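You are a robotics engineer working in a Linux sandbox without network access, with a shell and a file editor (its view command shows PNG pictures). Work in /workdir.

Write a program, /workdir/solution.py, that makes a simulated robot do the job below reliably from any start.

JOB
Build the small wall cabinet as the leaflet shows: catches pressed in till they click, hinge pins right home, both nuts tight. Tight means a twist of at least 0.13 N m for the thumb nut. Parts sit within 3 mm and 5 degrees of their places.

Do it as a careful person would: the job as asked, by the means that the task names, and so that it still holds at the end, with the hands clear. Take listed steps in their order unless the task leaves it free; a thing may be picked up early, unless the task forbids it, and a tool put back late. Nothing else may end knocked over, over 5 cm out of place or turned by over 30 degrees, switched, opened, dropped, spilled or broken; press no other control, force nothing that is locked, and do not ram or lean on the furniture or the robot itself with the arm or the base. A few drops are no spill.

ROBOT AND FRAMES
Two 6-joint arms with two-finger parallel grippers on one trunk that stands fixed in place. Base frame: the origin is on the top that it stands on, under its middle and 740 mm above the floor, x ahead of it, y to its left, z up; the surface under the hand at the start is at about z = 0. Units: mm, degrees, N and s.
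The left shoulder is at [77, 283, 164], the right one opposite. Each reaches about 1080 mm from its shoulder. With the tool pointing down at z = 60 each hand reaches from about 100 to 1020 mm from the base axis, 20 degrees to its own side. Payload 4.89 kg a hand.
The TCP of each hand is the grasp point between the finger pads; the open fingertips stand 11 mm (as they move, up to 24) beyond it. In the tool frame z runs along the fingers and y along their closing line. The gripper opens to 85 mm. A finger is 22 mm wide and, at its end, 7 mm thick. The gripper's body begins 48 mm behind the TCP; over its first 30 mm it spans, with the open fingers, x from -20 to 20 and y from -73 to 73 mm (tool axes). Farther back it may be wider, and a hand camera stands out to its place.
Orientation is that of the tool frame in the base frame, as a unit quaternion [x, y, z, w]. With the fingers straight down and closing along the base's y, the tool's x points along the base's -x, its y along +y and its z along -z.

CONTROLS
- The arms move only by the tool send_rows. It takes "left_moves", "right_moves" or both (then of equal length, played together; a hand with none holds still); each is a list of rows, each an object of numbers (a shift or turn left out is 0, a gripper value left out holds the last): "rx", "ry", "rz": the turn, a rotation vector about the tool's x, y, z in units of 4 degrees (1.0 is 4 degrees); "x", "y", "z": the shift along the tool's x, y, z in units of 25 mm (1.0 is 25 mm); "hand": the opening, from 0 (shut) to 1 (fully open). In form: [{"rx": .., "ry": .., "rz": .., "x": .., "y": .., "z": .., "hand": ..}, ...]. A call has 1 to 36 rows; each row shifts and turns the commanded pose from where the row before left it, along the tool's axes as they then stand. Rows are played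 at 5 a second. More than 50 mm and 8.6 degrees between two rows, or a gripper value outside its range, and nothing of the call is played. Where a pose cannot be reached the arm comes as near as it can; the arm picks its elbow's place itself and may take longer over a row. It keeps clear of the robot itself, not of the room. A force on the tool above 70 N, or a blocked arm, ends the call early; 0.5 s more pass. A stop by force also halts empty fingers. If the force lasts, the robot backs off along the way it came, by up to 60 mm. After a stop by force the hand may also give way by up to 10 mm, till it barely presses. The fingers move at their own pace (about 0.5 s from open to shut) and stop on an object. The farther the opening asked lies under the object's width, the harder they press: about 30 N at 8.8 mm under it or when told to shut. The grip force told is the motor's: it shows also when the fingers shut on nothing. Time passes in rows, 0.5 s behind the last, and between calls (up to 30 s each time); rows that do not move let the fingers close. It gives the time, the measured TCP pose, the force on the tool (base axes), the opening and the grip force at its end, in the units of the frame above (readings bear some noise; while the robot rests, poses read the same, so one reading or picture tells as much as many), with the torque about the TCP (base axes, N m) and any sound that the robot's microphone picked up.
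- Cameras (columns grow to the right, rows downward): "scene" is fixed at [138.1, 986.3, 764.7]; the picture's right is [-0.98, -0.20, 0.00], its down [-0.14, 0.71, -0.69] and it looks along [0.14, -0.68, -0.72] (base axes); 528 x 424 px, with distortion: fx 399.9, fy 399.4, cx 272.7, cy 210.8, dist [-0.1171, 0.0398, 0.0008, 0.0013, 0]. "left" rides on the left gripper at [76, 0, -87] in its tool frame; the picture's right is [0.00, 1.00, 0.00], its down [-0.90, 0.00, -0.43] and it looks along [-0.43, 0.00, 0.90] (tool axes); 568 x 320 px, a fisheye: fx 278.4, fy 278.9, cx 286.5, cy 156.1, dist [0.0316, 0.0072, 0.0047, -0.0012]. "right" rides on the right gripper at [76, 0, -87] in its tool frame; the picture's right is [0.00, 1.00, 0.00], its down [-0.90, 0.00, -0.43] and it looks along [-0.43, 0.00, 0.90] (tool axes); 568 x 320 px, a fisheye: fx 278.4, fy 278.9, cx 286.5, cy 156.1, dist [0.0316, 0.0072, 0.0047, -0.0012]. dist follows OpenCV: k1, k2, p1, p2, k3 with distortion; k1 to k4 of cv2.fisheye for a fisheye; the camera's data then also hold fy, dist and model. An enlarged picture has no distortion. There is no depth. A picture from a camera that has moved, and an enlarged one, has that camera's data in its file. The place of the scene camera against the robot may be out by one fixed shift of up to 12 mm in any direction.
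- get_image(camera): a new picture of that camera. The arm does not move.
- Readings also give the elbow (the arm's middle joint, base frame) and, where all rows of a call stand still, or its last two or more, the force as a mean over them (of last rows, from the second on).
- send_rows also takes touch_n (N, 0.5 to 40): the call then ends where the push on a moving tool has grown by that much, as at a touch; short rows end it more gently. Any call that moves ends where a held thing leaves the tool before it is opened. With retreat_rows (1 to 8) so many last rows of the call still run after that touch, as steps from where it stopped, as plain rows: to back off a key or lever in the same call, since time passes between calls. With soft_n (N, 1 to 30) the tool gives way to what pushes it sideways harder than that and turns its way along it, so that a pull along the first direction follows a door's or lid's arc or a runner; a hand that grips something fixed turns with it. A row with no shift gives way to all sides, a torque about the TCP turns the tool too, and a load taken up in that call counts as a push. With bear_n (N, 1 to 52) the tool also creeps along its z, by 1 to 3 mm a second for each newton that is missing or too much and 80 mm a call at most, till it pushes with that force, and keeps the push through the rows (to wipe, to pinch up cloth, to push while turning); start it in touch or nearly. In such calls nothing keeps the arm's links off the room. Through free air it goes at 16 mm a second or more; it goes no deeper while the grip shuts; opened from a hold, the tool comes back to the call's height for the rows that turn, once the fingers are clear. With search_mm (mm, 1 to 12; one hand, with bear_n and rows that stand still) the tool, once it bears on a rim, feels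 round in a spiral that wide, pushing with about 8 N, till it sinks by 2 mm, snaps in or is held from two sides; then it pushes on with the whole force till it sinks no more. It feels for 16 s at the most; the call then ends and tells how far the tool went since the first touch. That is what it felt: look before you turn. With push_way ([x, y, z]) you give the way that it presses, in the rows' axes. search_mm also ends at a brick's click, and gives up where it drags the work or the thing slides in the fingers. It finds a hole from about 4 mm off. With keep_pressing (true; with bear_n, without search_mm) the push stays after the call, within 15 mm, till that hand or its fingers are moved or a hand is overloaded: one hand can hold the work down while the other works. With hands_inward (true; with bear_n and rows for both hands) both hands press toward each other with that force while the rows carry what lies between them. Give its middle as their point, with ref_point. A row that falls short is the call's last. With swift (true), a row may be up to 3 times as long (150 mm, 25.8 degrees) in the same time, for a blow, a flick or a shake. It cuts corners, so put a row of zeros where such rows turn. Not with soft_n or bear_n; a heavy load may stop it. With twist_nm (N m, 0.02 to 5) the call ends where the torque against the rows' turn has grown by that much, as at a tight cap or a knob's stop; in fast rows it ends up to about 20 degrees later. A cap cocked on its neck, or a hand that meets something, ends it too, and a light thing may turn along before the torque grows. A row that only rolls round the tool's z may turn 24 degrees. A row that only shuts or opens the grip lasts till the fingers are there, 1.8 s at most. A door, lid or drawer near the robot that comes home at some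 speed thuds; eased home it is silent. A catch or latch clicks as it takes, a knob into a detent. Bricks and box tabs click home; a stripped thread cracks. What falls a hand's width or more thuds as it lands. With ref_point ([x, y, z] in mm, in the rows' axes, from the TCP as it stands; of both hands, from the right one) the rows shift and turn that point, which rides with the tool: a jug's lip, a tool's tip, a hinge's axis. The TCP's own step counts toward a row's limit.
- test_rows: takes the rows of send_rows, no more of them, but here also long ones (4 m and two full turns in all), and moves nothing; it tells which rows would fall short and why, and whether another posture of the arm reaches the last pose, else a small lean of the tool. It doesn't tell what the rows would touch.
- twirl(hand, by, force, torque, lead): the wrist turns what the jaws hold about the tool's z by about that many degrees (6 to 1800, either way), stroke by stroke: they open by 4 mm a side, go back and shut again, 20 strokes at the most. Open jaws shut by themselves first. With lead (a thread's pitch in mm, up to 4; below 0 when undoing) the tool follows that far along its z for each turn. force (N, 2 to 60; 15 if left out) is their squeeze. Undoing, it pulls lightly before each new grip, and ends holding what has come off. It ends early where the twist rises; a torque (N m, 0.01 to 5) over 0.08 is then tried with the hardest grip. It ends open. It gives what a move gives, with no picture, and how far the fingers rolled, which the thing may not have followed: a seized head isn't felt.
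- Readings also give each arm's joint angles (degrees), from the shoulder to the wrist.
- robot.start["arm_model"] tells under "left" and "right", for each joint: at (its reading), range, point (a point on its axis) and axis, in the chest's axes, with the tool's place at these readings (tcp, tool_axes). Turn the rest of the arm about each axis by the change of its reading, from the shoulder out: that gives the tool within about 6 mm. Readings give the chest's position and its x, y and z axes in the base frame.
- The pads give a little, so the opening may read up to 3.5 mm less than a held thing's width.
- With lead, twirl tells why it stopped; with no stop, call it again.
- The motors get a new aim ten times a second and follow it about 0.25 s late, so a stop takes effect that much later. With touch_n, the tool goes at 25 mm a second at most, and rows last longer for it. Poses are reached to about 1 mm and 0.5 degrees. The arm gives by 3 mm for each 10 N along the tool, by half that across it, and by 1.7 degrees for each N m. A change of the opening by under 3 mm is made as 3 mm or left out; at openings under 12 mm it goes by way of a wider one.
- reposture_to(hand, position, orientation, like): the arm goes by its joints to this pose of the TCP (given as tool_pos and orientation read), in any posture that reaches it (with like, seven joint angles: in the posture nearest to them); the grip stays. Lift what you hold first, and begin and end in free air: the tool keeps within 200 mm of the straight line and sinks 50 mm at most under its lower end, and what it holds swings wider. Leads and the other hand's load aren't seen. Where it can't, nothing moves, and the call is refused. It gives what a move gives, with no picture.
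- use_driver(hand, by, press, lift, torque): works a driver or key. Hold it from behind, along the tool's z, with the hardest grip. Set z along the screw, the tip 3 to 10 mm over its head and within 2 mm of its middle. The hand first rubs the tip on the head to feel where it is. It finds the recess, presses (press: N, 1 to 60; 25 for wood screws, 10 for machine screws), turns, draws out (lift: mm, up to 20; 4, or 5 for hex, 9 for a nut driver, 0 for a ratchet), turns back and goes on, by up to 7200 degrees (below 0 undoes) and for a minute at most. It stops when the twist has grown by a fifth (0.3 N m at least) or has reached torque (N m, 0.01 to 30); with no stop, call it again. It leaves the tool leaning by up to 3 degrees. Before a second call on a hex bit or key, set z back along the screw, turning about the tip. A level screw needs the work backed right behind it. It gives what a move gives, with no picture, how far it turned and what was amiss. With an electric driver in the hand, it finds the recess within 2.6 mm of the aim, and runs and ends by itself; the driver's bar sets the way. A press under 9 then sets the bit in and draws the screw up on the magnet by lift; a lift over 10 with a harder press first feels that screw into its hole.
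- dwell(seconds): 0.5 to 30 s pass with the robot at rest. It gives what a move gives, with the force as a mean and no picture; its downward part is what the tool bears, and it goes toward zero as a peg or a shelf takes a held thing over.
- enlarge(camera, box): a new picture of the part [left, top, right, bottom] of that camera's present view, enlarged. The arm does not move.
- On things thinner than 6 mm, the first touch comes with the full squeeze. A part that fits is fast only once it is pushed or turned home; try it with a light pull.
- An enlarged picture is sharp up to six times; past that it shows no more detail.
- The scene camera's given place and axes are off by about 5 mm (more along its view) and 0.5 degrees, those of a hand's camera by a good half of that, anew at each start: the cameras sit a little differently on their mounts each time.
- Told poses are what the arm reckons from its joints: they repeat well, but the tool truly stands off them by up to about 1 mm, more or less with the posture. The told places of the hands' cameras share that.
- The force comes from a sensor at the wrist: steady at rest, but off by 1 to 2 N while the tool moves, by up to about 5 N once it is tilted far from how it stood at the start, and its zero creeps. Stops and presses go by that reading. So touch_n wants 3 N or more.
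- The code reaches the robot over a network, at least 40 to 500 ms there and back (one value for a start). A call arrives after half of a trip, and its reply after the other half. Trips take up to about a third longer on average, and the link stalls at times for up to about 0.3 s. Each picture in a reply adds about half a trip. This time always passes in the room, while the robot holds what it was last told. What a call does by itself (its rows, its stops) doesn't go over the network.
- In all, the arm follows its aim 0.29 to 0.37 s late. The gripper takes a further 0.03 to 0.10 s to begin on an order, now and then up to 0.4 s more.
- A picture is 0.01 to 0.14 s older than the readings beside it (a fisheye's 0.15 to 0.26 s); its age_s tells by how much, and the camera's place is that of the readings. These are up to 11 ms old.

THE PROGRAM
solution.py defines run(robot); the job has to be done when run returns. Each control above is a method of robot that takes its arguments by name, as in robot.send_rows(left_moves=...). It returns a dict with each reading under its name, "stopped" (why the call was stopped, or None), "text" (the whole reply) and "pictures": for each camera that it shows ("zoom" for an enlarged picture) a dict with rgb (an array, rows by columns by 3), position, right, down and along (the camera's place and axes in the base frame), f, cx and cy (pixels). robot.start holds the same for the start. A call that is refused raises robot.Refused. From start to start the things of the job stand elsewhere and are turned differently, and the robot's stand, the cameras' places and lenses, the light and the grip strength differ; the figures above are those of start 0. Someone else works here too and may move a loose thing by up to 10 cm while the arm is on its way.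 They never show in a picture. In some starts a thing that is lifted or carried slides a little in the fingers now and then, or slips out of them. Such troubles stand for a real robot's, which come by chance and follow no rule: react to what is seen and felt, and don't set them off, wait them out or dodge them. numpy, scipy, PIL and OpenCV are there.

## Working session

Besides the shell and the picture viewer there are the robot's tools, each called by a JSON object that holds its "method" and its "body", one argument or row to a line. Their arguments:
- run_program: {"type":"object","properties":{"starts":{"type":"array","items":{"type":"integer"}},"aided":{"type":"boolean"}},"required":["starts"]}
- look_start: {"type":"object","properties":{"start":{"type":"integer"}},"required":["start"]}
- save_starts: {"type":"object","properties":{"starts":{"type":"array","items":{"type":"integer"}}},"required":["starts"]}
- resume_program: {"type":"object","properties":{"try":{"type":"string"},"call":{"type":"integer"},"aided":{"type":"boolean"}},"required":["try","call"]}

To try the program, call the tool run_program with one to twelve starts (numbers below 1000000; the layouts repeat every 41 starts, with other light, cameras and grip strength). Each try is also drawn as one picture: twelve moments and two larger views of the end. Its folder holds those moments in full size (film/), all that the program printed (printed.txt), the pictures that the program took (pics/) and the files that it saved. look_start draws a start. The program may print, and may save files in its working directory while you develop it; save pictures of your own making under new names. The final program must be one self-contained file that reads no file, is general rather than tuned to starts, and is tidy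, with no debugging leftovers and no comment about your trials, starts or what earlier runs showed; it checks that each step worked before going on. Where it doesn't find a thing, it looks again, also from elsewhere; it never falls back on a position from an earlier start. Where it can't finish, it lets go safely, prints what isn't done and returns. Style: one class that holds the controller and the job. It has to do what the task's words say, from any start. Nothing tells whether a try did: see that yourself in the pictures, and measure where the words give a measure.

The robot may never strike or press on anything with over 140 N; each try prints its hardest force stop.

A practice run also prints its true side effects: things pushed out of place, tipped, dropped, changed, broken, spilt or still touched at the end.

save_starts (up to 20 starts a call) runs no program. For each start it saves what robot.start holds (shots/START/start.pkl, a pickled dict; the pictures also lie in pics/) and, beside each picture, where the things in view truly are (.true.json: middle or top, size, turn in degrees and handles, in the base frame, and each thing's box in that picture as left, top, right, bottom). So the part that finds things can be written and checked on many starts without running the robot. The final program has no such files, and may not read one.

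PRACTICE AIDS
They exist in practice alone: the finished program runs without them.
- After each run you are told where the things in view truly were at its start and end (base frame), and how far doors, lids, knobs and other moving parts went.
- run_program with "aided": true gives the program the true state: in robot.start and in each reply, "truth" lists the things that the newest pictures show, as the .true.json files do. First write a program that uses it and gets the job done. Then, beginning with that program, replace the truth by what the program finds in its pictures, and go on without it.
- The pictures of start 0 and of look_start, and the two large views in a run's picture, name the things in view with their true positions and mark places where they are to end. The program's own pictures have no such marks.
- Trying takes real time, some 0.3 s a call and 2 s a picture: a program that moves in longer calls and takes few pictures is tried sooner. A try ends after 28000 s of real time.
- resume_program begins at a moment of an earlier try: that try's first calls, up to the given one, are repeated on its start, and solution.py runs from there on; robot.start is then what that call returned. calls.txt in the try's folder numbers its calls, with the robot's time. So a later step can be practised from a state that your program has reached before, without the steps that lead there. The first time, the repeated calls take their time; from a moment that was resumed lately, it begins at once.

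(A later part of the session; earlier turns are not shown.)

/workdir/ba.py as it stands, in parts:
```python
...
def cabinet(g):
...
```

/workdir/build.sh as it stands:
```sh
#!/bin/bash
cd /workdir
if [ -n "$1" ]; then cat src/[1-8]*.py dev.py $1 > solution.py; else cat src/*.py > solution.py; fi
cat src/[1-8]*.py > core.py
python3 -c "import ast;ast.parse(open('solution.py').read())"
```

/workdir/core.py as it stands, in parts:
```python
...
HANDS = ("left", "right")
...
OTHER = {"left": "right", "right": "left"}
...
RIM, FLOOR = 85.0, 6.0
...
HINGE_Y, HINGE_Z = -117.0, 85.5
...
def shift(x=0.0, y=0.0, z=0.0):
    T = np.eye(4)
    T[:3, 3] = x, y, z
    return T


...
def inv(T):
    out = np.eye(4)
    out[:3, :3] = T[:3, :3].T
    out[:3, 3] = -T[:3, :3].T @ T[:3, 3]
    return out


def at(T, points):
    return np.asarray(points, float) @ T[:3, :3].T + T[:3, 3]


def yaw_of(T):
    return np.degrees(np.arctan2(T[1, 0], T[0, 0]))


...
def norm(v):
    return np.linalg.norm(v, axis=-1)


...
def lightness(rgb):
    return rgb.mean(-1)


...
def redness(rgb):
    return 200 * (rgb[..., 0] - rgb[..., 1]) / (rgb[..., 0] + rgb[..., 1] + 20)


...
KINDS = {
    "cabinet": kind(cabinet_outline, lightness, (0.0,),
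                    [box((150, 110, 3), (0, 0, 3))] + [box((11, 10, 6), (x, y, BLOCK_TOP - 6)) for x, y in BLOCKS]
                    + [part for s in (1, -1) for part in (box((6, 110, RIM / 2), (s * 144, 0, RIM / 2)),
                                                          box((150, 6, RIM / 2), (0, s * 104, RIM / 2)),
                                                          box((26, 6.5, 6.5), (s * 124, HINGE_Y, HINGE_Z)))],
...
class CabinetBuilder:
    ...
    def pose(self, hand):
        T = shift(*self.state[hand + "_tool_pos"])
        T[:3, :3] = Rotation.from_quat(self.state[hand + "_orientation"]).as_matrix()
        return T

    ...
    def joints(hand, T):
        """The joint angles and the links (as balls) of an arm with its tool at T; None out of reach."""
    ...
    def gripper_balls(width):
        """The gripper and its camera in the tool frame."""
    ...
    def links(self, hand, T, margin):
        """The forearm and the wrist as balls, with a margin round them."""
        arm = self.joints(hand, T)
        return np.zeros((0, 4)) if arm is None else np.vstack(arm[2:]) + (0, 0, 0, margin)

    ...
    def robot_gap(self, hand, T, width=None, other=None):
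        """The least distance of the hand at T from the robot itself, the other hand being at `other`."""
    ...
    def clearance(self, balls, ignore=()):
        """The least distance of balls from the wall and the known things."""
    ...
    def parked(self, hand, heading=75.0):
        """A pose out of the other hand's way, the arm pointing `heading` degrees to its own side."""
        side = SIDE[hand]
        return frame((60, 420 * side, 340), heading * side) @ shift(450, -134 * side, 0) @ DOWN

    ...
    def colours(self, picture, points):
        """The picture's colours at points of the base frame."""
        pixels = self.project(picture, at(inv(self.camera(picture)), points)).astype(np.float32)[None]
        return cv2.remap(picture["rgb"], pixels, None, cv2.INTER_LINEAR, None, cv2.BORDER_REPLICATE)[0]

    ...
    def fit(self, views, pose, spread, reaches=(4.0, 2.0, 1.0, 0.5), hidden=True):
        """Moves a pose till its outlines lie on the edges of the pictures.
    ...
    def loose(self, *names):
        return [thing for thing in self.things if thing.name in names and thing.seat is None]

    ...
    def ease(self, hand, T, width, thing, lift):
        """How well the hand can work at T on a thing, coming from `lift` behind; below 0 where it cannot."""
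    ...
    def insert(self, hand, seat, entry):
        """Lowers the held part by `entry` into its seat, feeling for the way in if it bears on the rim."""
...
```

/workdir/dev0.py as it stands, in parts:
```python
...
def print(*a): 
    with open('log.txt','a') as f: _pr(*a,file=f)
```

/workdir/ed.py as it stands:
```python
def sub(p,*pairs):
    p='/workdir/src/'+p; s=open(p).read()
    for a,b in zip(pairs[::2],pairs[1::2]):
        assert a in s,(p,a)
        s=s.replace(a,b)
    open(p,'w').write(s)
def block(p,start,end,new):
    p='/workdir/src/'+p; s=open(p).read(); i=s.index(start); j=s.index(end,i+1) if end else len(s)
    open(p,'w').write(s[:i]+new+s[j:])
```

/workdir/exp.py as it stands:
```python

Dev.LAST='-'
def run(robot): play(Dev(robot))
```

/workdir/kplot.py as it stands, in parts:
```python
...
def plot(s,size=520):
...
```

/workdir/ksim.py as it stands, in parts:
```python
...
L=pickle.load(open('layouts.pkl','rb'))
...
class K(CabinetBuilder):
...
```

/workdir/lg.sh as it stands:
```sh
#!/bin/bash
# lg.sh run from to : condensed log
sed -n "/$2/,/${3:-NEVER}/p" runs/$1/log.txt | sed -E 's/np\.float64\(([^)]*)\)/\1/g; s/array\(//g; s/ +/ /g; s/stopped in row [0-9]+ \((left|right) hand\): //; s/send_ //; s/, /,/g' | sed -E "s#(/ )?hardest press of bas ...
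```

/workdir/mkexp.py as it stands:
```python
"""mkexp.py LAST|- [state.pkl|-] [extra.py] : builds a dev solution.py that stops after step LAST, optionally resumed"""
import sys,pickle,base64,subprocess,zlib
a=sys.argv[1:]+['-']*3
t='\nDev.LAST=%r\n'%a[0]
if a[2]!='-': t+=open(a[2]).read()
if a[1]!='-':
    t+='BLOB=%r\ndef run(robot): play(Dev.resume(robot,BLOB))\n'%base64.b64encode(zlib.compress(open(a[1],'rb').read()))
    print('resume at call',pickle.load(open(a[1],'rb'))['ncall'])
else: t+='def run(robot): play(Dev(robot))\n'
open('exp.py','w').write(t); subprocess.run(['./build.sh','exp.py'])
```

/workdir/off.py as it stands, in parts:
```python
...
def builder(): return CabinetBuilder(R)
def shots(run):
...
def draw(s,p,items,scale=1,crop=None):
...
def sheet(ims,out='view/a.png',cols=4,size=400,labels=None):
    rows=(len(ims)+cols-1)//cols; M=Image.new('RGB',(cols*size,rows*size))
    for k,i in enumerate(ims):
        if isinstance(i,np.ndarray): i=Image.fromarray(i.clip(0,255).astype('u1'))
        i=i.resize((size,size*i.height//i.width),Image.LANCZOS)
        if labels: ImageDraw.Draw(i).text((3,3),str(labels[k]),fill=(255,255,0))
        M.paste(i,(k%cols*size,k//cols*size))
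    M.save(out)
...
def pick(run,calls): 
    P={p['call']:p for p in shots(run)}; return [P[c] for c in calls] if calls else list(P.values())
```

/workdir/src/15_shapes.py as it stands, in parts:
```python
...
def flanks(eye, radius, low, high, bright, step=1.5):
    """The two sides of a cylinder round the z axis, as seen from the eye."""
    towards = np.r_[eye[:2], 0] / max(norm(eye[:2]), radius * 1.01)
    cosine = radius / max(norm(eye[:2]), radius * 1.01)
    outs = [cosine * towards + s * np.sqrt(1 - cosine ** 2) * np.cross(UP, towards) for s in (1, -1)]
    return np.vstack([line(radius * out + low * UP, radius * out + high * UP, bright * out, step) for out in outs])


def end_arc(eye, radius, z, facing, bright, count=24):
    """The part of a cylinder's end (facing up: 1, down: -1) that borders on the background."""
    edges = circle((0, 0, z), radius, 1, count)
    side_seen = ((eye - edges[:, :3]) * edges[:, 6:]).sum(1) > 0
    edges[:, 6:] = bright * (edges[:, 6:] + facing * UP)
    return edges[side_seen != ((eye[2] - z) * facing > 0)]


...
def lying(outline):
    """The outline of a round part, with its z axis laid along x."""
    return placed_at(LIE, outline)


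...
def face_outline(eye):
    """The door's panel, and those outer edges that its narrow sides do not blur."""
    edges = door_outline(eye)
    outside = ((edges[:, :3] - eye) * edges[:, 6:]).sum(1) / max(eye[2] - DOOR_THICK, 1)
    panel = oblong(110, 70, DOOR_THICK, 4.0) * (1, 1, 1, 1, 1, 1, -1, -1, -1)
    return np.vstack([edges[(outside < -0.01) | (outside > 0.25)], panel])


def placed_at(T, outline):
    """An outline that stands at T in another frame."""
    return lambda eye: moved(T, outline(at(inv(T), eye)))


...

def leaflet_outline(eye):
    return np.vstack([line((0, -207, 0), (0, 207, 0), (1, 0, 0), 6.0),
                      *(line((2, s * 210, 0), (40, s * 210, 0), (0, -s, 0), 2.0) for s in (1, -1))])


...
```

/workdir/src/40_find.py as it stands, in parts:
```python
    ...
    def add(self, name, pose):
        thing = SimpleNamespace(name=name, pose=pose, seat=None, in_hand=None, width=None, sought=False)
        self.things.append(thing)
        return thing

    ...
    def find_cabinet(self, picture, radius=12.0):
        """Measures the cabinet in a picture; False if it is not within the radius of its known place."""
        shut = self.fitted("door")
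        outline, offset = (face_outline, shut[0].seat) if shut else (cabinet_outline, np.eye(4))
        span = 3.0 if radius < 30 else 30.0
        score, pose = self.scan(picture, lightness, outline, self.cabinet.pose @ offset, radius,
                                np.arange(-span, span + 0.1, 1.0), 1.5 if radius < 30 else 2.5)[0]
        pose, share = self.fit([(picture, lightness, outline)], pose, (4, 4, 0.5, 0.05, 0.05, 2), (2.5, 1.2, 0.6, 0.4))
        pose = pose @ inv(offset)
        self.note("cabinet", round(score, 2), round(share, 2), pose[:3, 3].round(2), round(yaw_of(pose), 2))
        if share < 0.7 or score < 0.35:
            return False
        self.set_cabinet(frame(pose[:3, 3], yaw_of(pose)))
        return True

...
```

```bash
cd /workdir && cat > /tmp/d.py <<'EOF'
import sys; sys.path.insert(0,'/workdir')
from ksim import *
s=K(3); c=s.loose('lying catch')[0]; print(c.pose[:3,3],yaw_of(c.pose),s.wall)
for t in s.things:
    if norm(t.pose[:2,3]-c.pose[:2,3])<200: print(t.name,t.pose[:3,3],round(yaw_of(t.pose)))
for h in HANDS:
  for g,w in KINDS['lying catch'].grasps+list(KINDS['lying catch'].makeshift):
    T=c.pose@g; a=s.joints(h,T)
    if a is None: continue
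    gr=s.gripper_balls(w+14); B=np.c_[at(T,gr[:,:3]),gr[:,3]]; L=s.links(h,T,0)
    print(h,round(np.degrees(np.arccos(min(-T[2,2],1)))),'grip %.0f link %.0f low %.0f robot %.0f'%(s.clearance(B,[c]),s.clearance(L,[c]),(L[:,2]-L[:,3]).min(),s.robot_gap(h,T,w+14,s.parked(OTHER[h],120))),s.ease(h,T,w+14,c,100))
EOF
python3 /tmp/d.py; sed -n 18,24p runs/023_start3/log.txt | cut -c1-200
```

```text
[219. 145.   7.] 108.0 738.0
lying catch [219. 145.   7.] 108
standing catch [160.   15.   12.5] 0
pin [215. 333.  24.] -90
pin [215.  11.  24.] 90
strip [215. 172.   0.] -90
nut [ 92.27 106.56   8.5 ] 0
nut [278.33 261.97   8.5 ] 0
spacer [ 94.47 194.91  10.  ] 0
left 0 grip -8 link 50 low 127 robot 58 -inf
left 0 grip -8 link 50 low 127 robot 58 -inf
left 20 grip -11 link 35 low 121 robot 114 -inf
left 20 grip -11 link 35 low 121 robot 114 -inf
left 35 grip -21 link 19 low 103 robot 156 -inf
left 35 grip -21 link 19 low 103 robot 156 -inf
left 50 grip -17 link -4 low 76 robot 167 -inf
left 50 grip -17 link -4 low 76 robot 167 -inf
left 20 grip -7 link 77 low 121 robot 50 -inf
left 20 grip -9 link 32 low 121 robot 82 -inf
left 20 grip -9 link 32 low 121 robot 82 -inf
left 20 grip -7 link 77 low 121 robot 50 -inf
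left 35 grip -7 link 90 low 103 robot 51 -inf
left 35 grip -21 link 27 low 103 robot 104 -inf
left 35 grip -21 link 27 low 103 robot 104 -inf
left 35 grip -7 link 90 low 103 robot 51 -inf
left 50 grip -7 link 59 low 76 robot 31 -inf
left 50 grip -22 link 18 low 76 robot 129 -inf
left 50 grip -22 link 18 low 76 robot 129 -inf
left 50 grip -10 link 59 low 76 robot 31 -inf
right 50 grip -7 link 61 low 76 robot 12 -inf
right 0 grip -8 link 50 low 127 robot 151 -inf
right 0 grip -8 link 50 low 127 robot 151 -inf
right 20 grip -7 link 70 low 121 robot 118 -inf
right 20 grip -11 link 35 low 121 robot 166 -inf
right 20 grip -11 link 35 low 121 robot 166 -inf
right 20 grip -7 link 70 low 121 robot 118 -inf
right 35 grip -7 link 83 low 103 robot 78 -inf
right 35 grip -21 link 19 low 103 robot 150 -inf
right 35 grip -21 link 19 low 103 robot 150 -inf
right 35 grip -7 link 83 low 103 robot 78 -inf
right 50 grip -7 link 61 low 76 robot 12 -inf
right 50 grip -17 link -4 low 76 robot 129 -inf
right 50 grip -17 link -4 low 76 robot 129 -inf
right 50 grip -7 link 61 low 76 robot 12 -inf
right 20 grip -7 link 77 low 121 robot 84 -inf
right 20 grip -9 link 32 low 121 robot 159 -inf
right 20 grip -9 link 32 low 121 robot 159 -inf
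right 20 grip -7 link 77 low 121 robot 84 -inf
right 35 grip -7 link 90 low 103 robot 24 -inf
right 35 grip -21 link 27 low 103 robot 164 -inf
right 35 grip -21 link 27 low 103 robot 164 -inf
right 35 grip -7 link 90 low 103 robot 24 -inf
right 50 grip -7 link 59 low 76 robot -30 -inf
right 50 grip -22 link 18 low 76 robot 162 -inf
right 50 grip -22 link 18 low 76 robot 162 -inf
right 50 grip -10 link 59 low 76 robot -30 -inf
#67   short 0.01 [ 0.03  0.08 -0.01]
== catch 2 at call 71, 161 s, cpu 54
#79 pick lying catch left 875 lean 0 at [ 4. -0. 18.]
#80 lying catch examine [(np.float64(3.6), np.float64(0.72), array([219.1, 145. ,   6.9]), np.float64(108.3), np.float64(0.0))]
  #84 204s send_ l touch_n=6 [218.2, 148.3, 24.7] F [-0.1, 0.2, 0.3] T [0.0, -0.02, 0.01] w 27.6 | 
#85   grip 14.0 [-0.1  0.3  0.4] [-0.13  0.16  0.62]
  #93 222s send_ l touch_n=3.5 [327.2, 224.9, 24.8] F [-0.9, 1.0, 0.3] T [-0.13, -0.13, 0.02] w 14.0 | stopped in row 7 (left hand): touch; 
```

```bash
cd /workdir && echo "Dev.SKIP=('catch 1','catch 2','shelf 1','shelf 2','divider','rail 1','rail 2','rail 3')" > x_skip.py && python3 mkexp.py - - x_skip.py
```

```text
(no output)
```

{"method": "run_program", "body": {
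  "starts": [42,46,50,55,43,47]
}}

```text
start 42: the program ran to its end; ended at 1282 s after 504 calls; force stops 0; side effects: none; picture: runs/025_start42/film.png
truly, at the start (base frame, mm): small cabinet middle [404.0, 180.0, 46.0], turned -92.0 degrees; slotted shelf middle [397.0, -73.0, 42.0], turned -1.0 degrees; slotted shelf middle [396.0, -108.0, 42.0], turned -1.0 degrees; long divider middle [398.0, -38.0, 35.0], turned -1.0 degrees; guard rail middle [395.0, -143.0, 22.0], turned -91.0 degrees; guard rail middle [394.0, -178.0, 22.0], turned -91.0 degrees; guard rail middle [393.0, -213.0, 22.0], turned -91.0 degrees; small cabinet door middle [387.0, 512.0, 51.0], turned 178.0 degrees; hinge pin middle [215.0, 333.0, 24.0], turned 15.0 degrees; spacer middle [255.0, 178.0, 10.0], turned -25.0 degrees; hinge pin middle [215.0, 11.0, 24.0], turned 165.0 degrees; pull bar middle [450.0, -299.0, 4.0], turned -150.0 degrees; magnet catch middle [163.0, 179.0, 7.0], turned -32.0 degrees; thumb nut middle [74.0, 159.0, 9.0], turned -166.0 degrees; magnet catch middle [157.0, 141.0, 7.0], turned -23.0 degrees; thumb nut middle [156.0, 96.0, 9.0], turned 155.0 degrees
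truly, at the end (base frame, mm): small cabinet middle [404.0, 179.0, 46.0], turned -92.0 degrees; slotted shelf middle [397.0, -73.0, 42.0], turned -1.0 degrees; slotted shelf middle [396.0, -108.0, 42.0], turned -1.0 degrees; long divider middle [398.0, -38.0, 35.0], turned -1.0 degrees; guard rail middle [395.0, -143.0, 22.0], turned -91.0 degrees; guard rail middle [394.0, -178.0, 22.0], turned -91.0 degrees; guard rail middle [393.0, -213.0, 22.0], turned -91.0 degrees; small cabinet door middle [404.0, 177.0, 106.0], turned -93.0 degrees; hinge pin middle [215.0, 332.0, 24.0], turned 0.0 degrees; spacer middle [503.0, 220.0, 107.0], turned -27.0 degrees; hinge pin middle [154.0, -124.0, 5.0], turned -4.0 degrees; pull bar middle [501.0, 173.0, 121.0], turned -93.0 degrees; magnet catch middle [163.0, 179.0, 7.0], turned -32.0 degrees; thumb nut middle [499.0, 125.0, 133.0], turned -113.0 degrees; magnet catch middle [157.0, 141.0, 7.0], turned -23.0 degrees; thumb nut middle [503.0, 221.0, 133.0], turned -150.0 degrees
hinge pin 1: the cabinet could not be measured
hinge pin 1: the cabinet could not be measured
hinge pin 1: the cabinet could not be measured
hinge pin 1: the cabinet could not be measured
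hinge pin 1: the cabinet could not be measured
hinge pin 1: the cabinet could not be measured
SKIPPED hinge pin 1
hinge pin 2: the cabinet could not be measured
hinge pin 2: the cabinet could not be measured
hinge pin 2: the cabinet could not be measured
hinge pin 2: the cabinet could not be measured
hinge pin 2: the cabinet could not be measured
hinge pin 2: the cabinet could not be measured
SKIPPED hinge pin 2
spacer 2: the spacer was not where it had been seen
pull bar: the bar was not where it had been seen
The cabinet is built.

start 46: the program ran to its end; ended at 1368 s after 459 calls; force stops 0; side effects: none; picture: runs/025_start46/film.png
truly, at the start (base frame, mm): small cabinet middle [362.0, 91.0, 46.0], turned 4.0 degrees; slotted shelf middle [315.0, -105.0, 42.0], turned 0.0 degrees; slotted shelf middle [315.0, -140.0, 42.0], turned 0.0 degrees; long divider middle [315.0, -70.0, 35.0], turned 0.0 degrees; guard rail middle [315.0, -175.0, 22.0], turned -90.0 degrees; guard rail middle [315.0, -210.0, 22.0], turned -90.0 degrees; guard rail middle [315.0, -245.0, 22.0], turned -90.0 degrees; small cabinet door middle [415.0, 540.0, 51.0], turned 172.0 degrees; hinge pin middle [165.0, 333.0, 24.0], turned 15.0 degrees; hinge pin middle [165.0, 12.0, 24.0], turned 165.0 degrees; pull bar middle [273.0, -329.0, 4.0], turned -167.0 degrees; magnet catch middle [60.0, 222.0, 7.0], turned 75.0 degrees; thumb nut middle [316.0, 320.0, 9.0], turned 3.0 degrees; magnet catch middle [118.0, 189.0, 7.0], turned 76.0 degrees; thumb nut middle [116.0, 43.0, 9.0], turned 36.0 degrees; leaflet middle [634.0, 160.0, 133.0], turned -90.0 degrees
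truly, at the end (base frame, mm): small cabinet middle [345.0, 93.0, 46.0], turned 4.0 degrees; slotted shelf middle [315.0, -105.0, 42.0], turned 0.0 degrees; slotted shelf middle [315.0, -140.0, 42.0], turned 0.0 degrees; long divider middle [315.0, -70.0, 35.0], turned 0.0 degrees; guard rail middle [315.0, -175.0, 22.0], turned -90.0 degrees; guard rail middle [315.0, -210.0, 22.0], turned -90.0 degrees; guard rail middle [315.0, -245.0, 22.0], turned -90.0 degrees; small cabinet door middle [344.0, 93.0, 106.0], turned 5.0 degrees; hinge pin middle [165.0, 332.0, 24.0], turned 0.0 degrees; hinge pin middle [505.0, -125.0, 5.0], turned -75.0 degrees; spacer middle [384.0, 194.0, 107.0], turned -63.0 degrees; pull bar middle [337.0, 190.0, 121.0], turned 4.0 degrees; magnet catch middle [60.0, 222.0, 7.0], turned 75.0 degrees; thumb nut middle [288.0, 186.0, 133.0], turned -8.0 degrees; magnet catch middle [118.0, 189.0, 7.0], turned 76.0 degrees; thumb nut middle [384.0, 194.0, 133.0], turned -143.0 degrees
hinge pin 1: the cabinet could not be measured
hinge pin 1: the cabinet could not be measured
hinge pin 1: the cabinet could not be measured
hinge pin 1: the cabinet could not be measured
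hinge pin 1: the cabinet could not be measured
hinge pin 1: the cabinet could not be measured
SKIPPED hinge pin 1
hinge pin 2: the cabinet could not be measured
hinge pin 2: the cabinet could not be measured
hinge pin 2: the cabinet could not be measured
hinge pin 2: the cabinet could not be measured
hinge pin 2: the cabinet could not be measured
hinge pin 2: the cabinet could not be measured
SKIPPED hinge pin 2
The cabinet is built.

start 50: the program ran to its end; ended at 1136 s after 405 calls; force stops 0; side effects: none; picture: runs/025_start50/film.png
truly, at the start (base frame, mm): small cabinet middle [409.0, 181.0, 46.0], turned -91.0 degrees; slotted shelf middle [410.0, -74.0, 42.0], turned 5.0 degrees; slotted shelf middle [413.0, -109.0, 42.0], turned 5.0 degrees; long divider middle [407.0, -39.0, 35.0], turned 5.0 degrees; guard rail middle [417.0, -144.0, 22.0], turned -85.0 degrees; guard rail middle [420.0, -179.0, 22.0], turned -85.0 degrees; guard rail middle [423.0, -214.0, 22.0], turned -85.0 degrees; small cabinet door middle [435.0, 562.0, 51.0], turned -170.0 degrees; hinge pin middle [206.0, 365.0, 24.0], turned 15.0 degrees; hinge pin middle [204.0, 44.0, 24.0], turned 164.0 degrees; spacer middle [256.0, 39.0, 10.0], turned 155.0 degrees; pull bar middle [314.0, -342.0, 4.0], turned 19.0 degrees; magnet catch middle [205.0, 222.0, 12.0], turned -90.0 degrees; thumb nut middle [131.0, 247.0, 9.0], turned -122.0 degrees; magnet catch middle [103.0, 70.0, 7.0], turned -138.0 degrees; thumb nut middle [87.0, 152.0, 9.0], turned -21.0 degrees
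truly, at the end (base frame, mm): small cabinet middle [409.0, 181.0, 46.0], turned -91.0 degrees; slotted shelf middle [410.0, -74.0, 42.0], turned 5.0 degrees; slotted shelf middle [413.0, -109.0, 42.0], turned 5.0 degrees; long divider middle [407.0, -39.0, 35.0], turned 5.0 degrees; guard rail middle [417.0, -144.0, 22.0], turned -85.0 degrees; guard rail middle [420.0, -179.0, 22.0], turned -85.0 degrees; guard rail middle [423.0, -214.0, 22.0], turned -85.0 degrees; small cabinet door middle [409.0, 181.0, 106.0], turned -91.0 degrees; hinge pin middle [206.0, 365.0, 24.0], turned -1.0 degrees; hinge pin middle [229.0, -125.0, 5.0], turned 86.0 degrees; pull bar middle [505.0, 179.0, 121.0], turned 89.0 degrees; magnet catch middle [205.0, 222.0, 12.0], turned -90.0 degrees; thumb nut middle [507.0, 227.0, 133.0], turned -68.0 degrees; magnet catch middle [103.0, 70.0, 7.0], turned -138.0 degrees; thumb nut middle [504.0, 131.0, 133.0], turned 34.0 degrees; glass lid middle [248.0, -975.0, 7.0], turned -90.0 degrees
hinge pin 1: the cabinet could not be measured
hinge pin 1: the cabinet could not be measured
hinge pin 1: the cabinet could not be measured
hinge pin 1: the cabinet could not be measured
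hinge pin 1: the cabinet could not be measured
hinge pin 1: the cabinet could not be measured
SKIPPED hinge pin 1
hinge pin 2: the cabinet could not be measured
hinge pin 2: the cabinet could not be measured
hinge pin 2: the cabinet could not be measured
hinge pin 2: the cabinet could not be measured
hinge pin 2: the cabinet could not be measured
hinge pin 2: the cabinet could not be measured
SKIPPED hinge pin 2
The cabinet is built.

start 55: the program ran to its end; ended at 1507 s after 1025 calls; force stops 0; side effects: none; picture: runs/025_start55/film.png
truly, at the start (base frame, mm): small cabinet middle [357.0, 109.0, 46.0], turned 179.0 degrees; slotted shelf middle [238.0, -121.0, 42.0], turned -2.0 degrees; slotted shelf middle [237.0, -156.0, 42.0], turned -2.0 degrees; long divider middle [239.0, -86.0, 35.0], turned -2.0 degrees; guard rail middle [236.0, -191.0, 22.0], turned -92.0 degrees; guard rail middle [234.0, -226.0, 22.0], turned -92.0 degrees; guard rail middle [233.0, -261.0, 22.0], turned -92.0 degrees; small cabinet door middle [366.0, 533.0, 51.0], turned 177.0 degrees; hinge pin middle [165.0, 333.0, 24.0], turned 15.0 degrees; spacer middle [292.0, 343.0, 10.0], turned -178.0 degrees; hinge pin middle [165.0, 11.0, 24.0], turned 165.0 degrees; spacer middle [43.0, 97.0, 10.0], turned 132.0 degrees; pull bar middle [259.0, -328.0, 4.0], turned -178.0 degrees; magnet catch middle [165.0, 190.0, 12.0], turned -90.0 degrees; thumb nut middle [112.0, 148.0, 9.0], turned 71.0 degrees; magnet catch middle [68.0, 193.0, 7.0], turned 59.0 degrees
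truly, at the end (base frame, mm): small cabinet middle [342.0, 108.0, 46.0], turned 179.0 degrees; slotted shelf middle [238.0, -121.0, 42.0], turned -2.0 degrees; slotted shelf middle [237.0, -156.0, 42.0], turned -2.0 degrees; long divider middle [239.0, -86.0, 35.0], turned -2.0 degrees; guard rail middle [236.0, -191.0, 22.0], turned -92.0 degrees; guard rail middle [234.0, -226.0, 22.0], turned -92.0 degrees; guard rail middle [233.0, -261.0, 22.0], turned -92.0 degrees; small cabinet door middle [341.0, 108.0, 106.0], turned 179.0 degrees; hinge pin middle [503.0, -125.0, 5.0], turned 91.0 degrees; spacer middle [291.0, 12.0, 107.0], turned 151.0 degrees; hinge pin middle [165.0, 11.0, 24.0], turned 173.0 degrees; pull bar middle [339.0, 11.0, 121.0], turned 178.0 degrees; magnet catch middle [165.0, 190.0, 12.0], turned -90.0 degrees; thumb nut middle [291.0, 12.0, 133.0], turned 39.0 degrees; magnet catch middle [68.0, 193.0, 7.0], turned 59.0 degrees; thumb nut middle [34.0, 148.0, 9.0], turned -55.0 degrees
looking over the table: the cabinet was not found
hinge pin 1: the cabinet could not be measured
hinge pin 1: the cabinet could not be measured
hinge pin 1: the cabinet could not be measured
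hinge pin 1: the cabinet could not be measured
hinge pin 1: the cabinet could not be measured
hinge pin 1: the cabinet could not be measured
SKIPPED hinge pin 1
hinge pin 2: the cabinet could not be measured
hinge pin 2: the cabinet could not be measured
hinge pin 2: the cabinet could not be measured
hinge pin 2: the cabinet could not be measured
hinge pin 2: the cabinet could not be measured
hinge pin 2: the cabinet could not be measured
SKIPPED hinge pin 2
pull bar: the bar has to be taken in another way
nut 1: no way to the cabinet with the nut
nut 1: no way to the cabinet with the nut
nut 1: no way to the cabinet with the nut
nut 1: no way to the cabinet with the nut
nut 1: no way to the cabinet with the nut
nut 1: no way to the cabinet with the nut
SKIPPED nut 1
The cabinet is built.

start 43: the program ran to its end; ended at 1136 s after 538 calls; force stops 0; side effects: wc door is still touched; picture: runs/025_start43/film.png
truly, at the start (base frame, mm): small cabinet middle [411.0, 345.0, 46.0], turned -90.0 degrees; slotted shelf middle [417.0, 78.0, 42.0], turned 9.0 degrees; slotted shelf middle [422.0, 43.0, 42.0], turned 9.0 degrees; long divider middle [412.0, 113.0, 35.0], turned 9.0 degrees; guard rail middle [428.0, 8.0, 22.0], turned -81.0 degrees; guard rail middle [433.0, -26.0, 22.0], turned -81.0 degrees; guard rail middle [438.0, -61.0, 22.0], turned -81.0 degrees; small cabinet door middle [307.0, 731.0, 51.0], turned -174.0 degrees; hinge pin middle [215.0, 533.0, 24.0], turned 15.0 degrees; spacer middle [362.0, 535.0, 10.0], turned 68.0 degrees; hinge pin middle [215.0, 211.0, 24.0], turned 165.0 degrees; spacer middle [324.0, 565.0, 10.0], turned -141.0 degrees; pull bar middle [187.0, 29.0, 4.0], turned 94.0 degrees; magnet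 catch middle [215.0, 390.0, 12.0], turned -90.0 degrees; thumb nut middle [156.0, 490.0, 9.0], turned 170.0 degrees; magnet catch middle [263.0, 408.0, 7.0], turned -102.0 degrees
truly, at the end (base frame, mm): small cabinet middle [424.0, 335.0, 46.0], turned -91.0 degrees; slotted shelf middle [417.0, 78.0, 42.0], turned 9.0 degrees; slotted shelf middle [422.0, 43.0, 42.0], turned 9.0 degrees; long divider middle [412.0, 113.0, 35.0], turned 9.0 degrees; guard rail middle [428.0, 8.0, 22.0], turned -81.0 degrees; guard rail middle [433.0, -26.0, 22.0], turned -81.0 degrees; guard rail middle [438.0, -61.0, 22.0], turned -81.0 degrees; small cabinet door middle [431.0, 411.0, 110.0], turned -144.0 degrees; hinge pin middle [215.0, 533.0, 24.0], turned 7.0 degrees; spacer middle [526.0, 362.0, 108.0], turned -63.0 degrees; hinge pin middle [204.0, -125.0, 5.0], turned 75.0 degrees; spacer middle [449.0, 305.0, 107.0], turned 130.0 degrees; pull bar middle [487.0, 333.0, 121.0], turned -144.0 degrees; magnet catch middle [215.0, 390.0, 12.0], turned -90.0 degrees; thumb nut middle [148.0, 5.0, 9.0], turned 165.0 degrees; magnet catch middle [263.0, 408.0, 7.0], turned -102.0 degrees
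hinge pin 1: the cabinet could not be measured
hinge pin 1: the cabinet could not be measured
hinge pin 1: the cabinet could not be measured
hinge pin 1: the cabinet could not be measured
hinge pin 1: the cabinet could not be measured
hinge pin 1: the cabinet could not be measured
SKIPPED hinge pin 1
hinge pin 2: the cabinet could not be measured
hinge pin 2: the cabinet could not be measured
hinge pin 2: the cabinet could not be measured
hinge pin 2: the cabinet could not be measured
hinge pin 2: the cabinet could not be measured
hinge pin 2: the cabinet could not be measured
SKIPPED hinge pin 2
nut 2: the nut did not take the thread
nut 2: the cabinet was not found
nut 2: the cabinet was not found
nut 2: the cabinet was not found
nut 2: the cabinet was not found
nut 2: the cabinet was not found
SKIPPED nut 2
The cabinet is built.

start 47: the program ran to its end; ended at 1748 s after 608 calls; force stops 0; side effects: none; picture: runs/025_start47/film.png
truly, at the start (base frame, mm): small cabinet middle [435.0, 27.0, 46.0], turned -98.0 degrees; slotted shelf middle [389.0, -212.0, 42.0], turned -2.0 degrees; slotted shelf middle [388.0, -247.0, 42.0], turned -2.0 degrees; long divider middle [390.0, -177.0, 35.0], turned -2.0 degrees; guard rail middle [386.0, -282.0, 22.0], turned -92.0 degrees; guard rail middle [385.0, -317.0, 22.0], turned -92.0 degrees; guard rail middle [384.0, -352.0, 22.0], turned -92.0 degrees; small cabinet door middle [444.0, 430.0, 51.0], turned 176.0 degrees; hinge pin middle [204.0, 281.0, 24.0], turned 23.0 degrees; spacer middle [319.0, 254.0, 10.0], turned 11.0 degrees; hinge pin middle [244.0, -37.0, 24.0], turned 172.0 degrees; pull bar middle [207.0, -292.0, 4.0], turned 83.0 degrees; magnet catch middle [222.0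, 140.0, 12.0], turned -83.0 degrees; thumb nut middle [102.0, 176.0, 9.0], turned -170.0 degrees; magnet catch middle [107.0, 99.0, 7.0], turned 115.0 degrees; thumb nut middle [121.0, -45.0, 9.0], turned 8.0 degrees
truly, at the end (base frame, mm): small cabinet middle [435.0, 27.0, 46.0], turned -98.0 degrees; slotted shelf middle [389.0, -212.0, 42.0], turned -2.0 degrees; slotted shelf middle [388.0, -247.0, 42.0], turned -2.0 degrees; long divider middle [390.0, -177.0, 35.0], turned -2.0 degrees; guard rail middle [386.0, -282.0, 22.0], turned -92.0 degrees; guard rail middle [385.0, -317.0, 22.0], turned -92.0 degrees; guard rail middle [384.0, -352.0, 22.0], turned -92.0 degrees; small cabinet door middle [436.0, 27.0, 106.0], turned -98.0 degrees; hinge pin middle [155.0, -128.0, 5.0], turned -15.0 degrees; spacer middle [538.0, 61.0, 107.0], turned 3.0 degrees; hinge pin middle [244.0, -37.0, 24.0], turned -173.0 degrees; spacer middle [525.0, -34.0, 107.0], turned 1.0 degrees; pull bar middle [201.0, -292.0, 8.0], turned 85.0 degrees; magnet catch middle [222.0, 140.0, 12.0], turned -83.0 degrees; thumb nut middle [539.0, 61.0, 133.0], turned 167.0 degrees; magnet catch middle [107.0, 99.0, 7.0], turned 115.0 degrees
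hinge pin 1: the cabinet could not be measured
hinge pin 1: the cabinet could not be measured
hinge pin 1: the cabinet could not be measured
hinge pin 1: the cabinet could not be measured
hinge pin 1: the cabinet could not be measured
hinge pin 1: the cabinet could not be measured
SKIPPED hinge pin 1
hinge pin 2: the cabinet could not be measured
hinge pin 2: the cabinet could not be measured
hinge pin 2: the cabinet could not be measured
hinge pin 2: the cabinet could not be measured
hinge pin 2: the cabinet could not be measured
hinge pin 2: the cabinet could not be measured
SKIPPED hinge pin 2
pull bar: the bar slipped out of the fingers
pull bar: no bar was found
pull bar: no bar was found
pull bar: no bar was found
pull bar: no bar was found
pull bar: no bar was found
SKIPPED pull bar
The cabinet is built.
```

```bash
cd /workdir; for n in 42 46 50 55 43 47; do echo "-- $n"; grep -E "relief|lies|held door" runs/025_start$n/log.txt | cut -c1-110 | sed -E 's/ +/ /g' | paste -sd' ' | cut -c1-520; ./lg.sh 025_start$n "== hinge pin 1" "SETBACK" | grep cabinet | head -2; done
```

```text
-- 42
#55 held door 0.91 [ 0.02 0.35 -0.54] [0.53 0.28 0.36] #64 held door 0.93 [0.23 0.17 0.06] [ 0.18 -0.26 2.3 ] #66 held door 0.93 [0.23 0.17 0.06] [0.02 0.03 0.05] #72 relief -0.2 [-0.1 0.6 -2.5] [ 0.17 -0.38 0.02] #74 held door 0.95 [ 0.15 0.3 -0.09] [-0.59 1.27 5.57] #76 held door 0.95 [0.25 0.24 0.06] [ 0.03 -0. 0.25] #86 relief -0.03 [ 0. 0.3 -4. ] [ 0.3 -0.41 0.02] #92 lies 0.97 [-0. 0.1 0. ] [ 0.1 -0.1 -0. ] 0.6 [-1.4 -0.1]
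#106 cabinet 0.32 0.96 [409.87 179.02 -0.53] -92.25
#109 cabinet 0.78 0.96 [410.61 178.19 0.17] -92.27
-- 46
#72 held door 0.92 [-0.05 0.18 -0.17] [ 0.59 -0.29 -0.03] #79 held door 0.92 [-0.15 0.1 -0.01] [ 0.32 0.54 -4.09] #81 held door 0.92 [-0.14 0.04 0.1 ] [ 0.1 -0.01 -0.34] #87 relief 0.0 [ 0.7 -0.6 -3.8] [ 0.47 -0.11 -0.01] #93 lies 0.89 [ 0. -0. 0.1] [ 0. -0. -0.] 0.51 [-0.2 -2.1]
#107 cabinet 0.33 0.68 [344.86 99.11 0.61] 4.51
#110 cabinet 0.76 0.87 [345.28 99.51 0.61] 4.54
-- 50
#55 held door 0.85 [ 0.18 0.08 -0.18] [ 0.87 -0.29 -0.36] #64 held door 0.89 [ 0.25 0.01 -0.24] [ 0.33 0.65 -4.33] #66 held door 0.91 [ 0.23 -0.01 -0.01] [ 0.03 0.03 -0.28] #72 relief 0.01 [-0.3 0.6 -2.8] [-0.36 -0.42 0.02] #78 lies 0.91 [-0. 0. -0.] [ 0.1 -0. -0. ] 0.57 [-2.1 -0.1]
#92 cabinet 0.34 0.99 [415.74 180.39 0.07] -91.29
#95 cabinet 0.74 0.92 [415.57 180.53 0.66] -91.35
-- 55
#75 held door 0.95 [-0.25 0.16 -0.3 ] [0.48 0.25 0.29] #81 held door 0.95 [-0.3 0.12 -0.13] [-0.04 -0. -0.11] #91 relief -0.06 [ 0.4 -0.1 -4.3] [-0.4 -0.21 0.01] #97 lies 0.98 [-0.1 0. 0. ] [0. 0.1 0. ] 0.53 [-0.7 -2.1]
#142 cabinet 0.31 0.88 [341.06 102.72 -0.32] 178.83
#145 cabinet 0.81 0.98 [341.87 99.89 -0.33] 178.72
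-- 43
#64 held door 0.92 [-0.11 0.12 -0.42] [1.03 0.14 0.07] #112 held door 0.93 [-0.09 0.09 0.03] [ 0.31 -0.47 2.7 ] #114 held door 0.93 [-0.11 0.12 0.07] [ 0.05 -0.03 0.18] #121 relief 0.01 [-0.1 0.4 -4.3] [ 0.19 -0.38 0.03] #127 lies 0.96 [-0. -0. 0.] [0.1 0. 0. ] 0.56 [-2.1 -0.7]
#141 cabinet 0.31 1.0 [417.77 344.44 -0.81] -89.9
#144 cabinet 0.77 0.95 [418.73 344.58 -0.21] -89.91
-- 47
#57 held door 0.93 [ 0.31 0.14 -0.24] [ 0.6 -0.16 -0.41] #66 held door 0.86 [ 0.38 0.16 -0.21] [ 0.26 0.8 -7.54] #68 held door 0.93 [ 0.38 0.2 -0.06] [-0.06 0.01 -0.28] #75 relief 0.04 [-0.3 0.1 -4.3] [-0.22 -0.36 0.01] #81 lies 0.94 [-0. 0. -0.] [ 0.1 -0. -0. ] 0.56 [-0.8 0.6]
#98 cabinet 0.33 0.93 [440.56 26.78 -0.32] -97.95
#101 cabinet 0.76 0.97 [441.6 25.83 0.25] -97.99
```

```bash
cd /workdir && cat > t11.py <<'EOF'
from off import *
s=builder(); ims=[]
for n,c in ((42,106),(46,107),(55,142),(47,98)):
    p,=pick('runs/025_start%d'%n,[c]); s.mount[p['hand']]=p['mount']
    C=p['things'][0][1]; h=[t for t in p['things'] if t[4]][0]
    ims.append(draw(s,p,[(C@shift(z=RIM),face_outline),(p['tool']@h[3],KINDS['pin'].outline,(0,255,0))],1))
sheet(ims,cols=2,size=568)
EOF
python3 t11.py
```

```text
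(no output)
```

View /workdir/view/a.png

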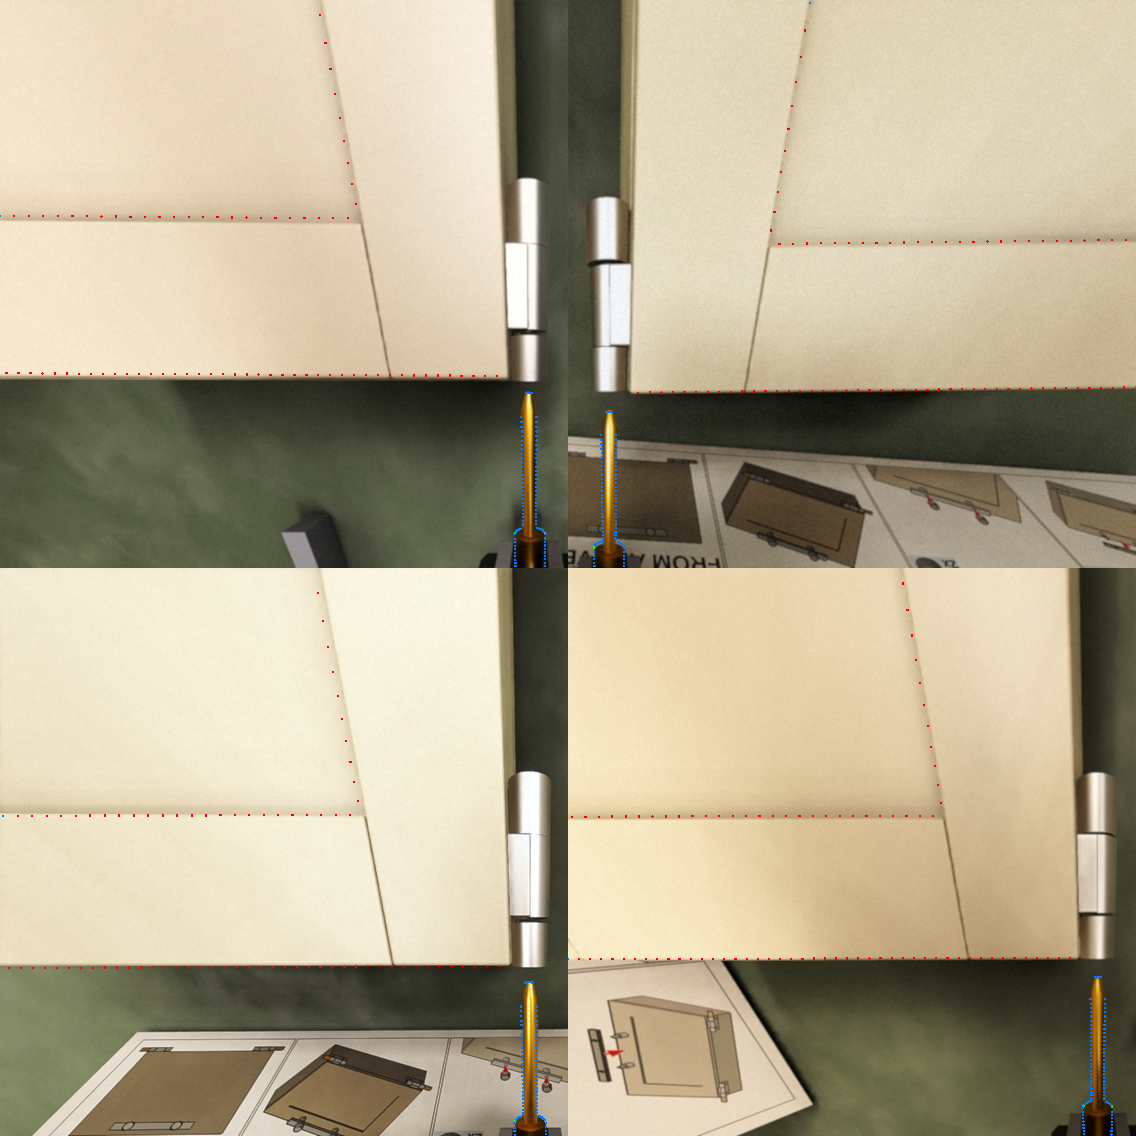

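```bash
cd /workdir && cat > /tmp/e4.py <<'EOF'
from ed import *
sub('15_shapes.py','''def leaflet_outline(eye):''','''def barrel_outline(eye):
    """The cabinet's two knuckles of one hinge, round the z axis and from its middle."""
    edges = [flanks(eye, 6.4, low, low + 12, -1, 0.6) for low in (-25, 13)]
    return np.vstack(edges + [end_arc(eye, 6.3, s * 26, s, -1, 60) for s in (1, -1)])


def hinge_outline(eye):
    """Only what stands clear of the door."""
    edges = lying(barrel_outline)(eye)
    return edges[edges[:, 1] < 4]


def shut_outline(eye):
    hinges = [placed_at(shift(s * 124, HINGE_Y, HINGE_Z - RIM), hinge_outline)(eye)[::3] for s in (1, -1)]
    return np.vstack([face_outline(eye), *hinges])


def leaflet_outline(eye):''')
sub('40_find.py','(face_outline, shut[0].seat)','(shut_outline, shut[0].seat)','share < 0.7 or score < 0.35','share < 0.7 or score < (0.28 if shut else 0.45)','span = 3.0 if','span = 5.0 if')
EOF
PYTHONPATH=. python3 /tmp/e4.py; ./build.sh
cat > t11.py <<'EOF'
from off import *
s=builder(); ims=[]
for n in (42,46,55,47,50,43):
    P=[p for p in shots('runs/025_start%d'%n) if p['tag'].startswith('hinge') and any(t[4] for t in p['things'])]
    for p in [P[0],P[1],P[-2],P[-1]]:
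        s.mount[p['hand']]=p['mount']; s.things=[]; s.cabinet=s.add('cabinet',p['things'][0][1]); s.add('door',None).seat=shift(z=RIM); s.note=lambda *w:print(n,p['call'],*w[1:3],end=' ')
        ok=s.find_cabinet(p,16); C=s.cabinet.pose; h=[t for t in p['things'] if t[4]][0]
        side=1 if (inv(C)@p['tool'])[0,3]>0 else -1
        if p is P[1] or p is P[-1]: side=lastside
        lastside=side
        H=C@shift(side*124,HINGE_Y,HINGE_Z)
        H2,sh=s.fit([(p,lightness,hinge_outline)],H,(1.5,1.5,0,0,0,.1),(1.5,.8,.4))
        print(ok,H[:3,3],'%.2f'%yaw_of(H),'%.2f'%sh,(inv(H)@H2)[:2,3])
        if (p is P[0] or p is P[-2]) and len(ims)<8: ims.append(draw(s,p,[(H2,hinge_outline)],3,crop=400))
sheet(ims,cols=4,size=380)
EOF
python3 t11.py
```

```text
42 106 0.37 0.77 True [297.85 307.55  84.96] -92.27 0.44 [-0.38  0.02]
42 109 0.66 0.84 True [298.63 306.75  85.66] -92.28 0.16 [-1.14 -0.32]
42 266 0.34 0.77 True [288.77  59.05  84.99] -92.29 0.67 [-0.67  0.42]
42 269 0.66 0.85 True [289.06  58.9   85.87] -92.25 0.18 [-0.53  0.6 ]
46 107 0.37 0.54 False [477.58  -7.19  86.13] 4.50 0.38 [-0.52 -0.54]
46 110 0.71 0.78 True [478.13  -7.32  86.09] 4.53 0.21 [-0.    0.15]
46 267 0.37 0.82 True [230.44 -26.75  85.23] 4.48 0.34 [-0.02 -0.11]
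46 270 0.71 0.79 True [230.63 -26.63  86.12] 4.50 0.96 [-0.58  2.19]
55 142 0.37 0.74 True [467.47 216.99  85.02] 178.80 0.79 [-0.68  0.27]
55 145 0.73 0.9 True [468.49 214.09  85.23] 178.71 0.35 [-1.74 -0.18]
55 307 0.33 0.6 False [220.78 219.73  85.01] 178.72 0.56 [1.04 0.32]
55 310 0.71 0.89 True [220.63 219.67  85.03] 178.71 0.59 [-0.51 -0.11]
47 98 0.36 0.77 True [341.86 165.78  85.16] -97.96 0.68 [0.08 0.76]
47 101 0.69 0.86 True [342.96 164.89  85.75] -97.99 0.16 [-0.45  0.17]
47 261 0.37 0.8 True [307.81 -80.76  85.27] -98.00 0.85 [-0.35  0.45]
47 264 0.69 0.86 True [308.44 -80.5   85.82] -97.98 0.19 [0.04 0.74]
50 92 0.37 0.83 True [301.58 307.01  85.53] -91.30 0.51 [-0.62  0.09]
50 95 0.67 0.81 True [301.53 307.26  86.16] -91.35 0.16 [-1.13 -0.15]
50 256 0.38 0.87 True [295.58  59.6   85.79] -91.43 0.84 [-0.61 -0.12]
50 259 0.66 0.81 True [295.83  59.24  86.27] -91.38 0.18 [-0.54  0.  ]
43 141 0.35 0.75 True [301.   220.23  84.68] -89.90 0.55 [-0.82 -0.69]
43 144 0.69 0.83 True [301.92 220.41  85.28] -89.91 0.14 [-0.61 -0.19]
43 301 0.35 0.77 True [304.61 469.14  84.77] -89.95 0.76 [-0.92  0.05]
43 304 0.68 0.82 True [301.31 468.21  85.13] -89.91 0.16 [-1.28 -0.22]
```

View /workdir/view/a.png

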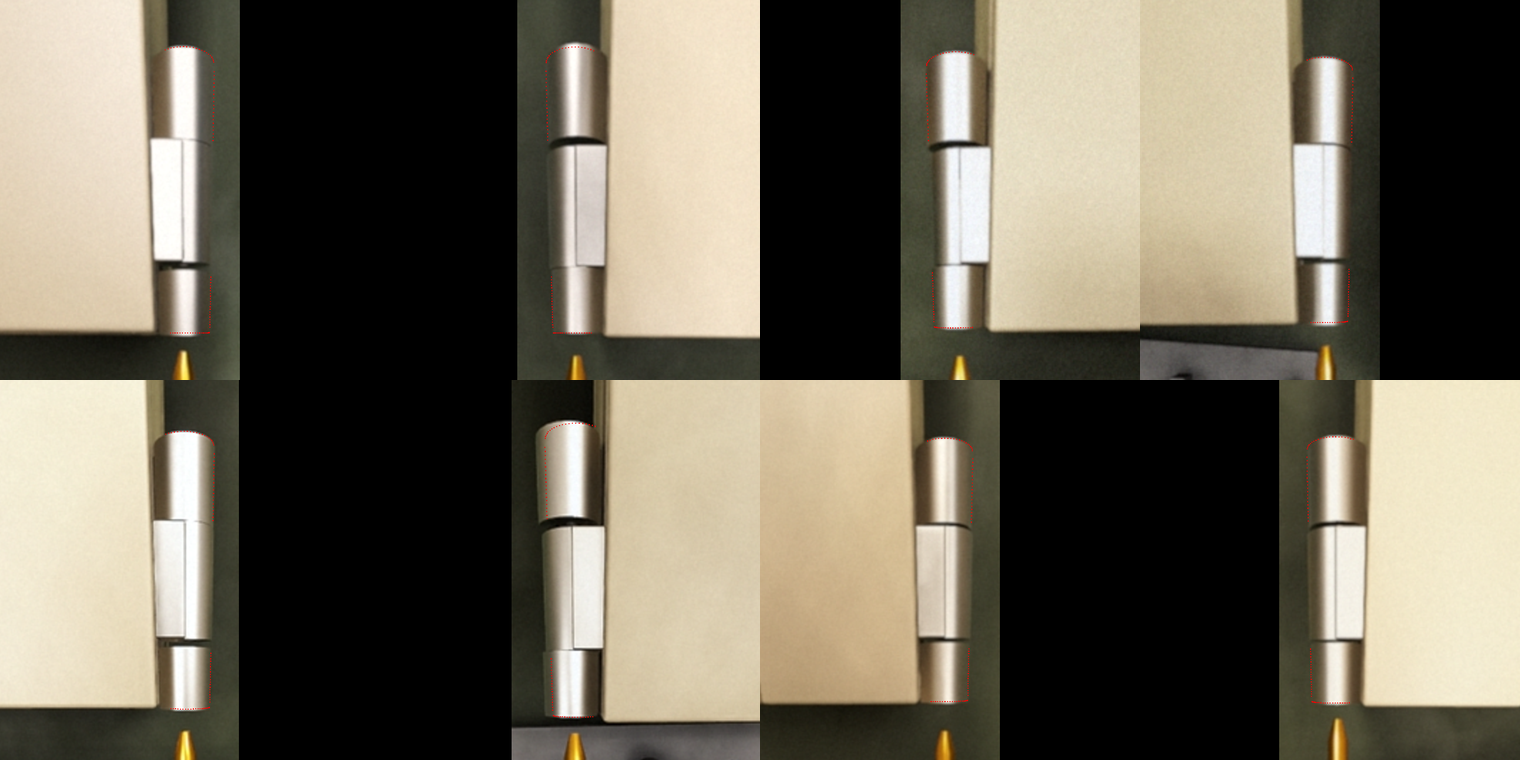

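```bash
cd /workdir && cat > t12.py <<'EOF'
from off import *
import matplotlib; matplotlib.use('Agg'); import matplotlib.pyplot as plt
s=builder(); fig,ax=plt.subplots(3,4,figsize=(15,8)); k=0
for n in (42,46,55,47,50,43):
    P=[p for p in shots('runs/025_start%d'%n) if p['tag'].startswith('hinge') and any(t[4] for t in p['things'])]
    for p in [P[0],P[-2]]:
        s.mount[p['hand']]=p['mount']; C=p['things'][0][1]
        side=1 if (inv(C)@p['tool'])[0,3]>0 else -1
        ys=np.arange(-14,14,.1); a=ax.flat[k]; k+=1
        c=np.mean([s.colours(p,at(C,[(side*x,HINGE_Y+y,HINGE_Z) for y in ys])) for x in np.arange(139,148,.5)],0)
        a.plot(ys,lightness(c),'k',ys,5*redness(c)+100,'r',ys,40*np.log(lightness(c)+5),'b'); a.set_title('%d %d'%(n,p['call']),fontsize=8); a.axvline(-6.5); a.axvline(6.5)
plt.tight_layout(); plt.savefig('view/a.png',dpi=80)
EOF
python3 t12.py
```

```text
Traceback (most recent call last):
  File "/workdir/t12.py", line 2, in <module>
    import matplotlib; matplotlib.use('Agg'); import matplotlib.pyplot as plt
    ^^^^^^^^^^^^^^^^^
ModuleNotFoundError: No module named 'matplotlib'
```

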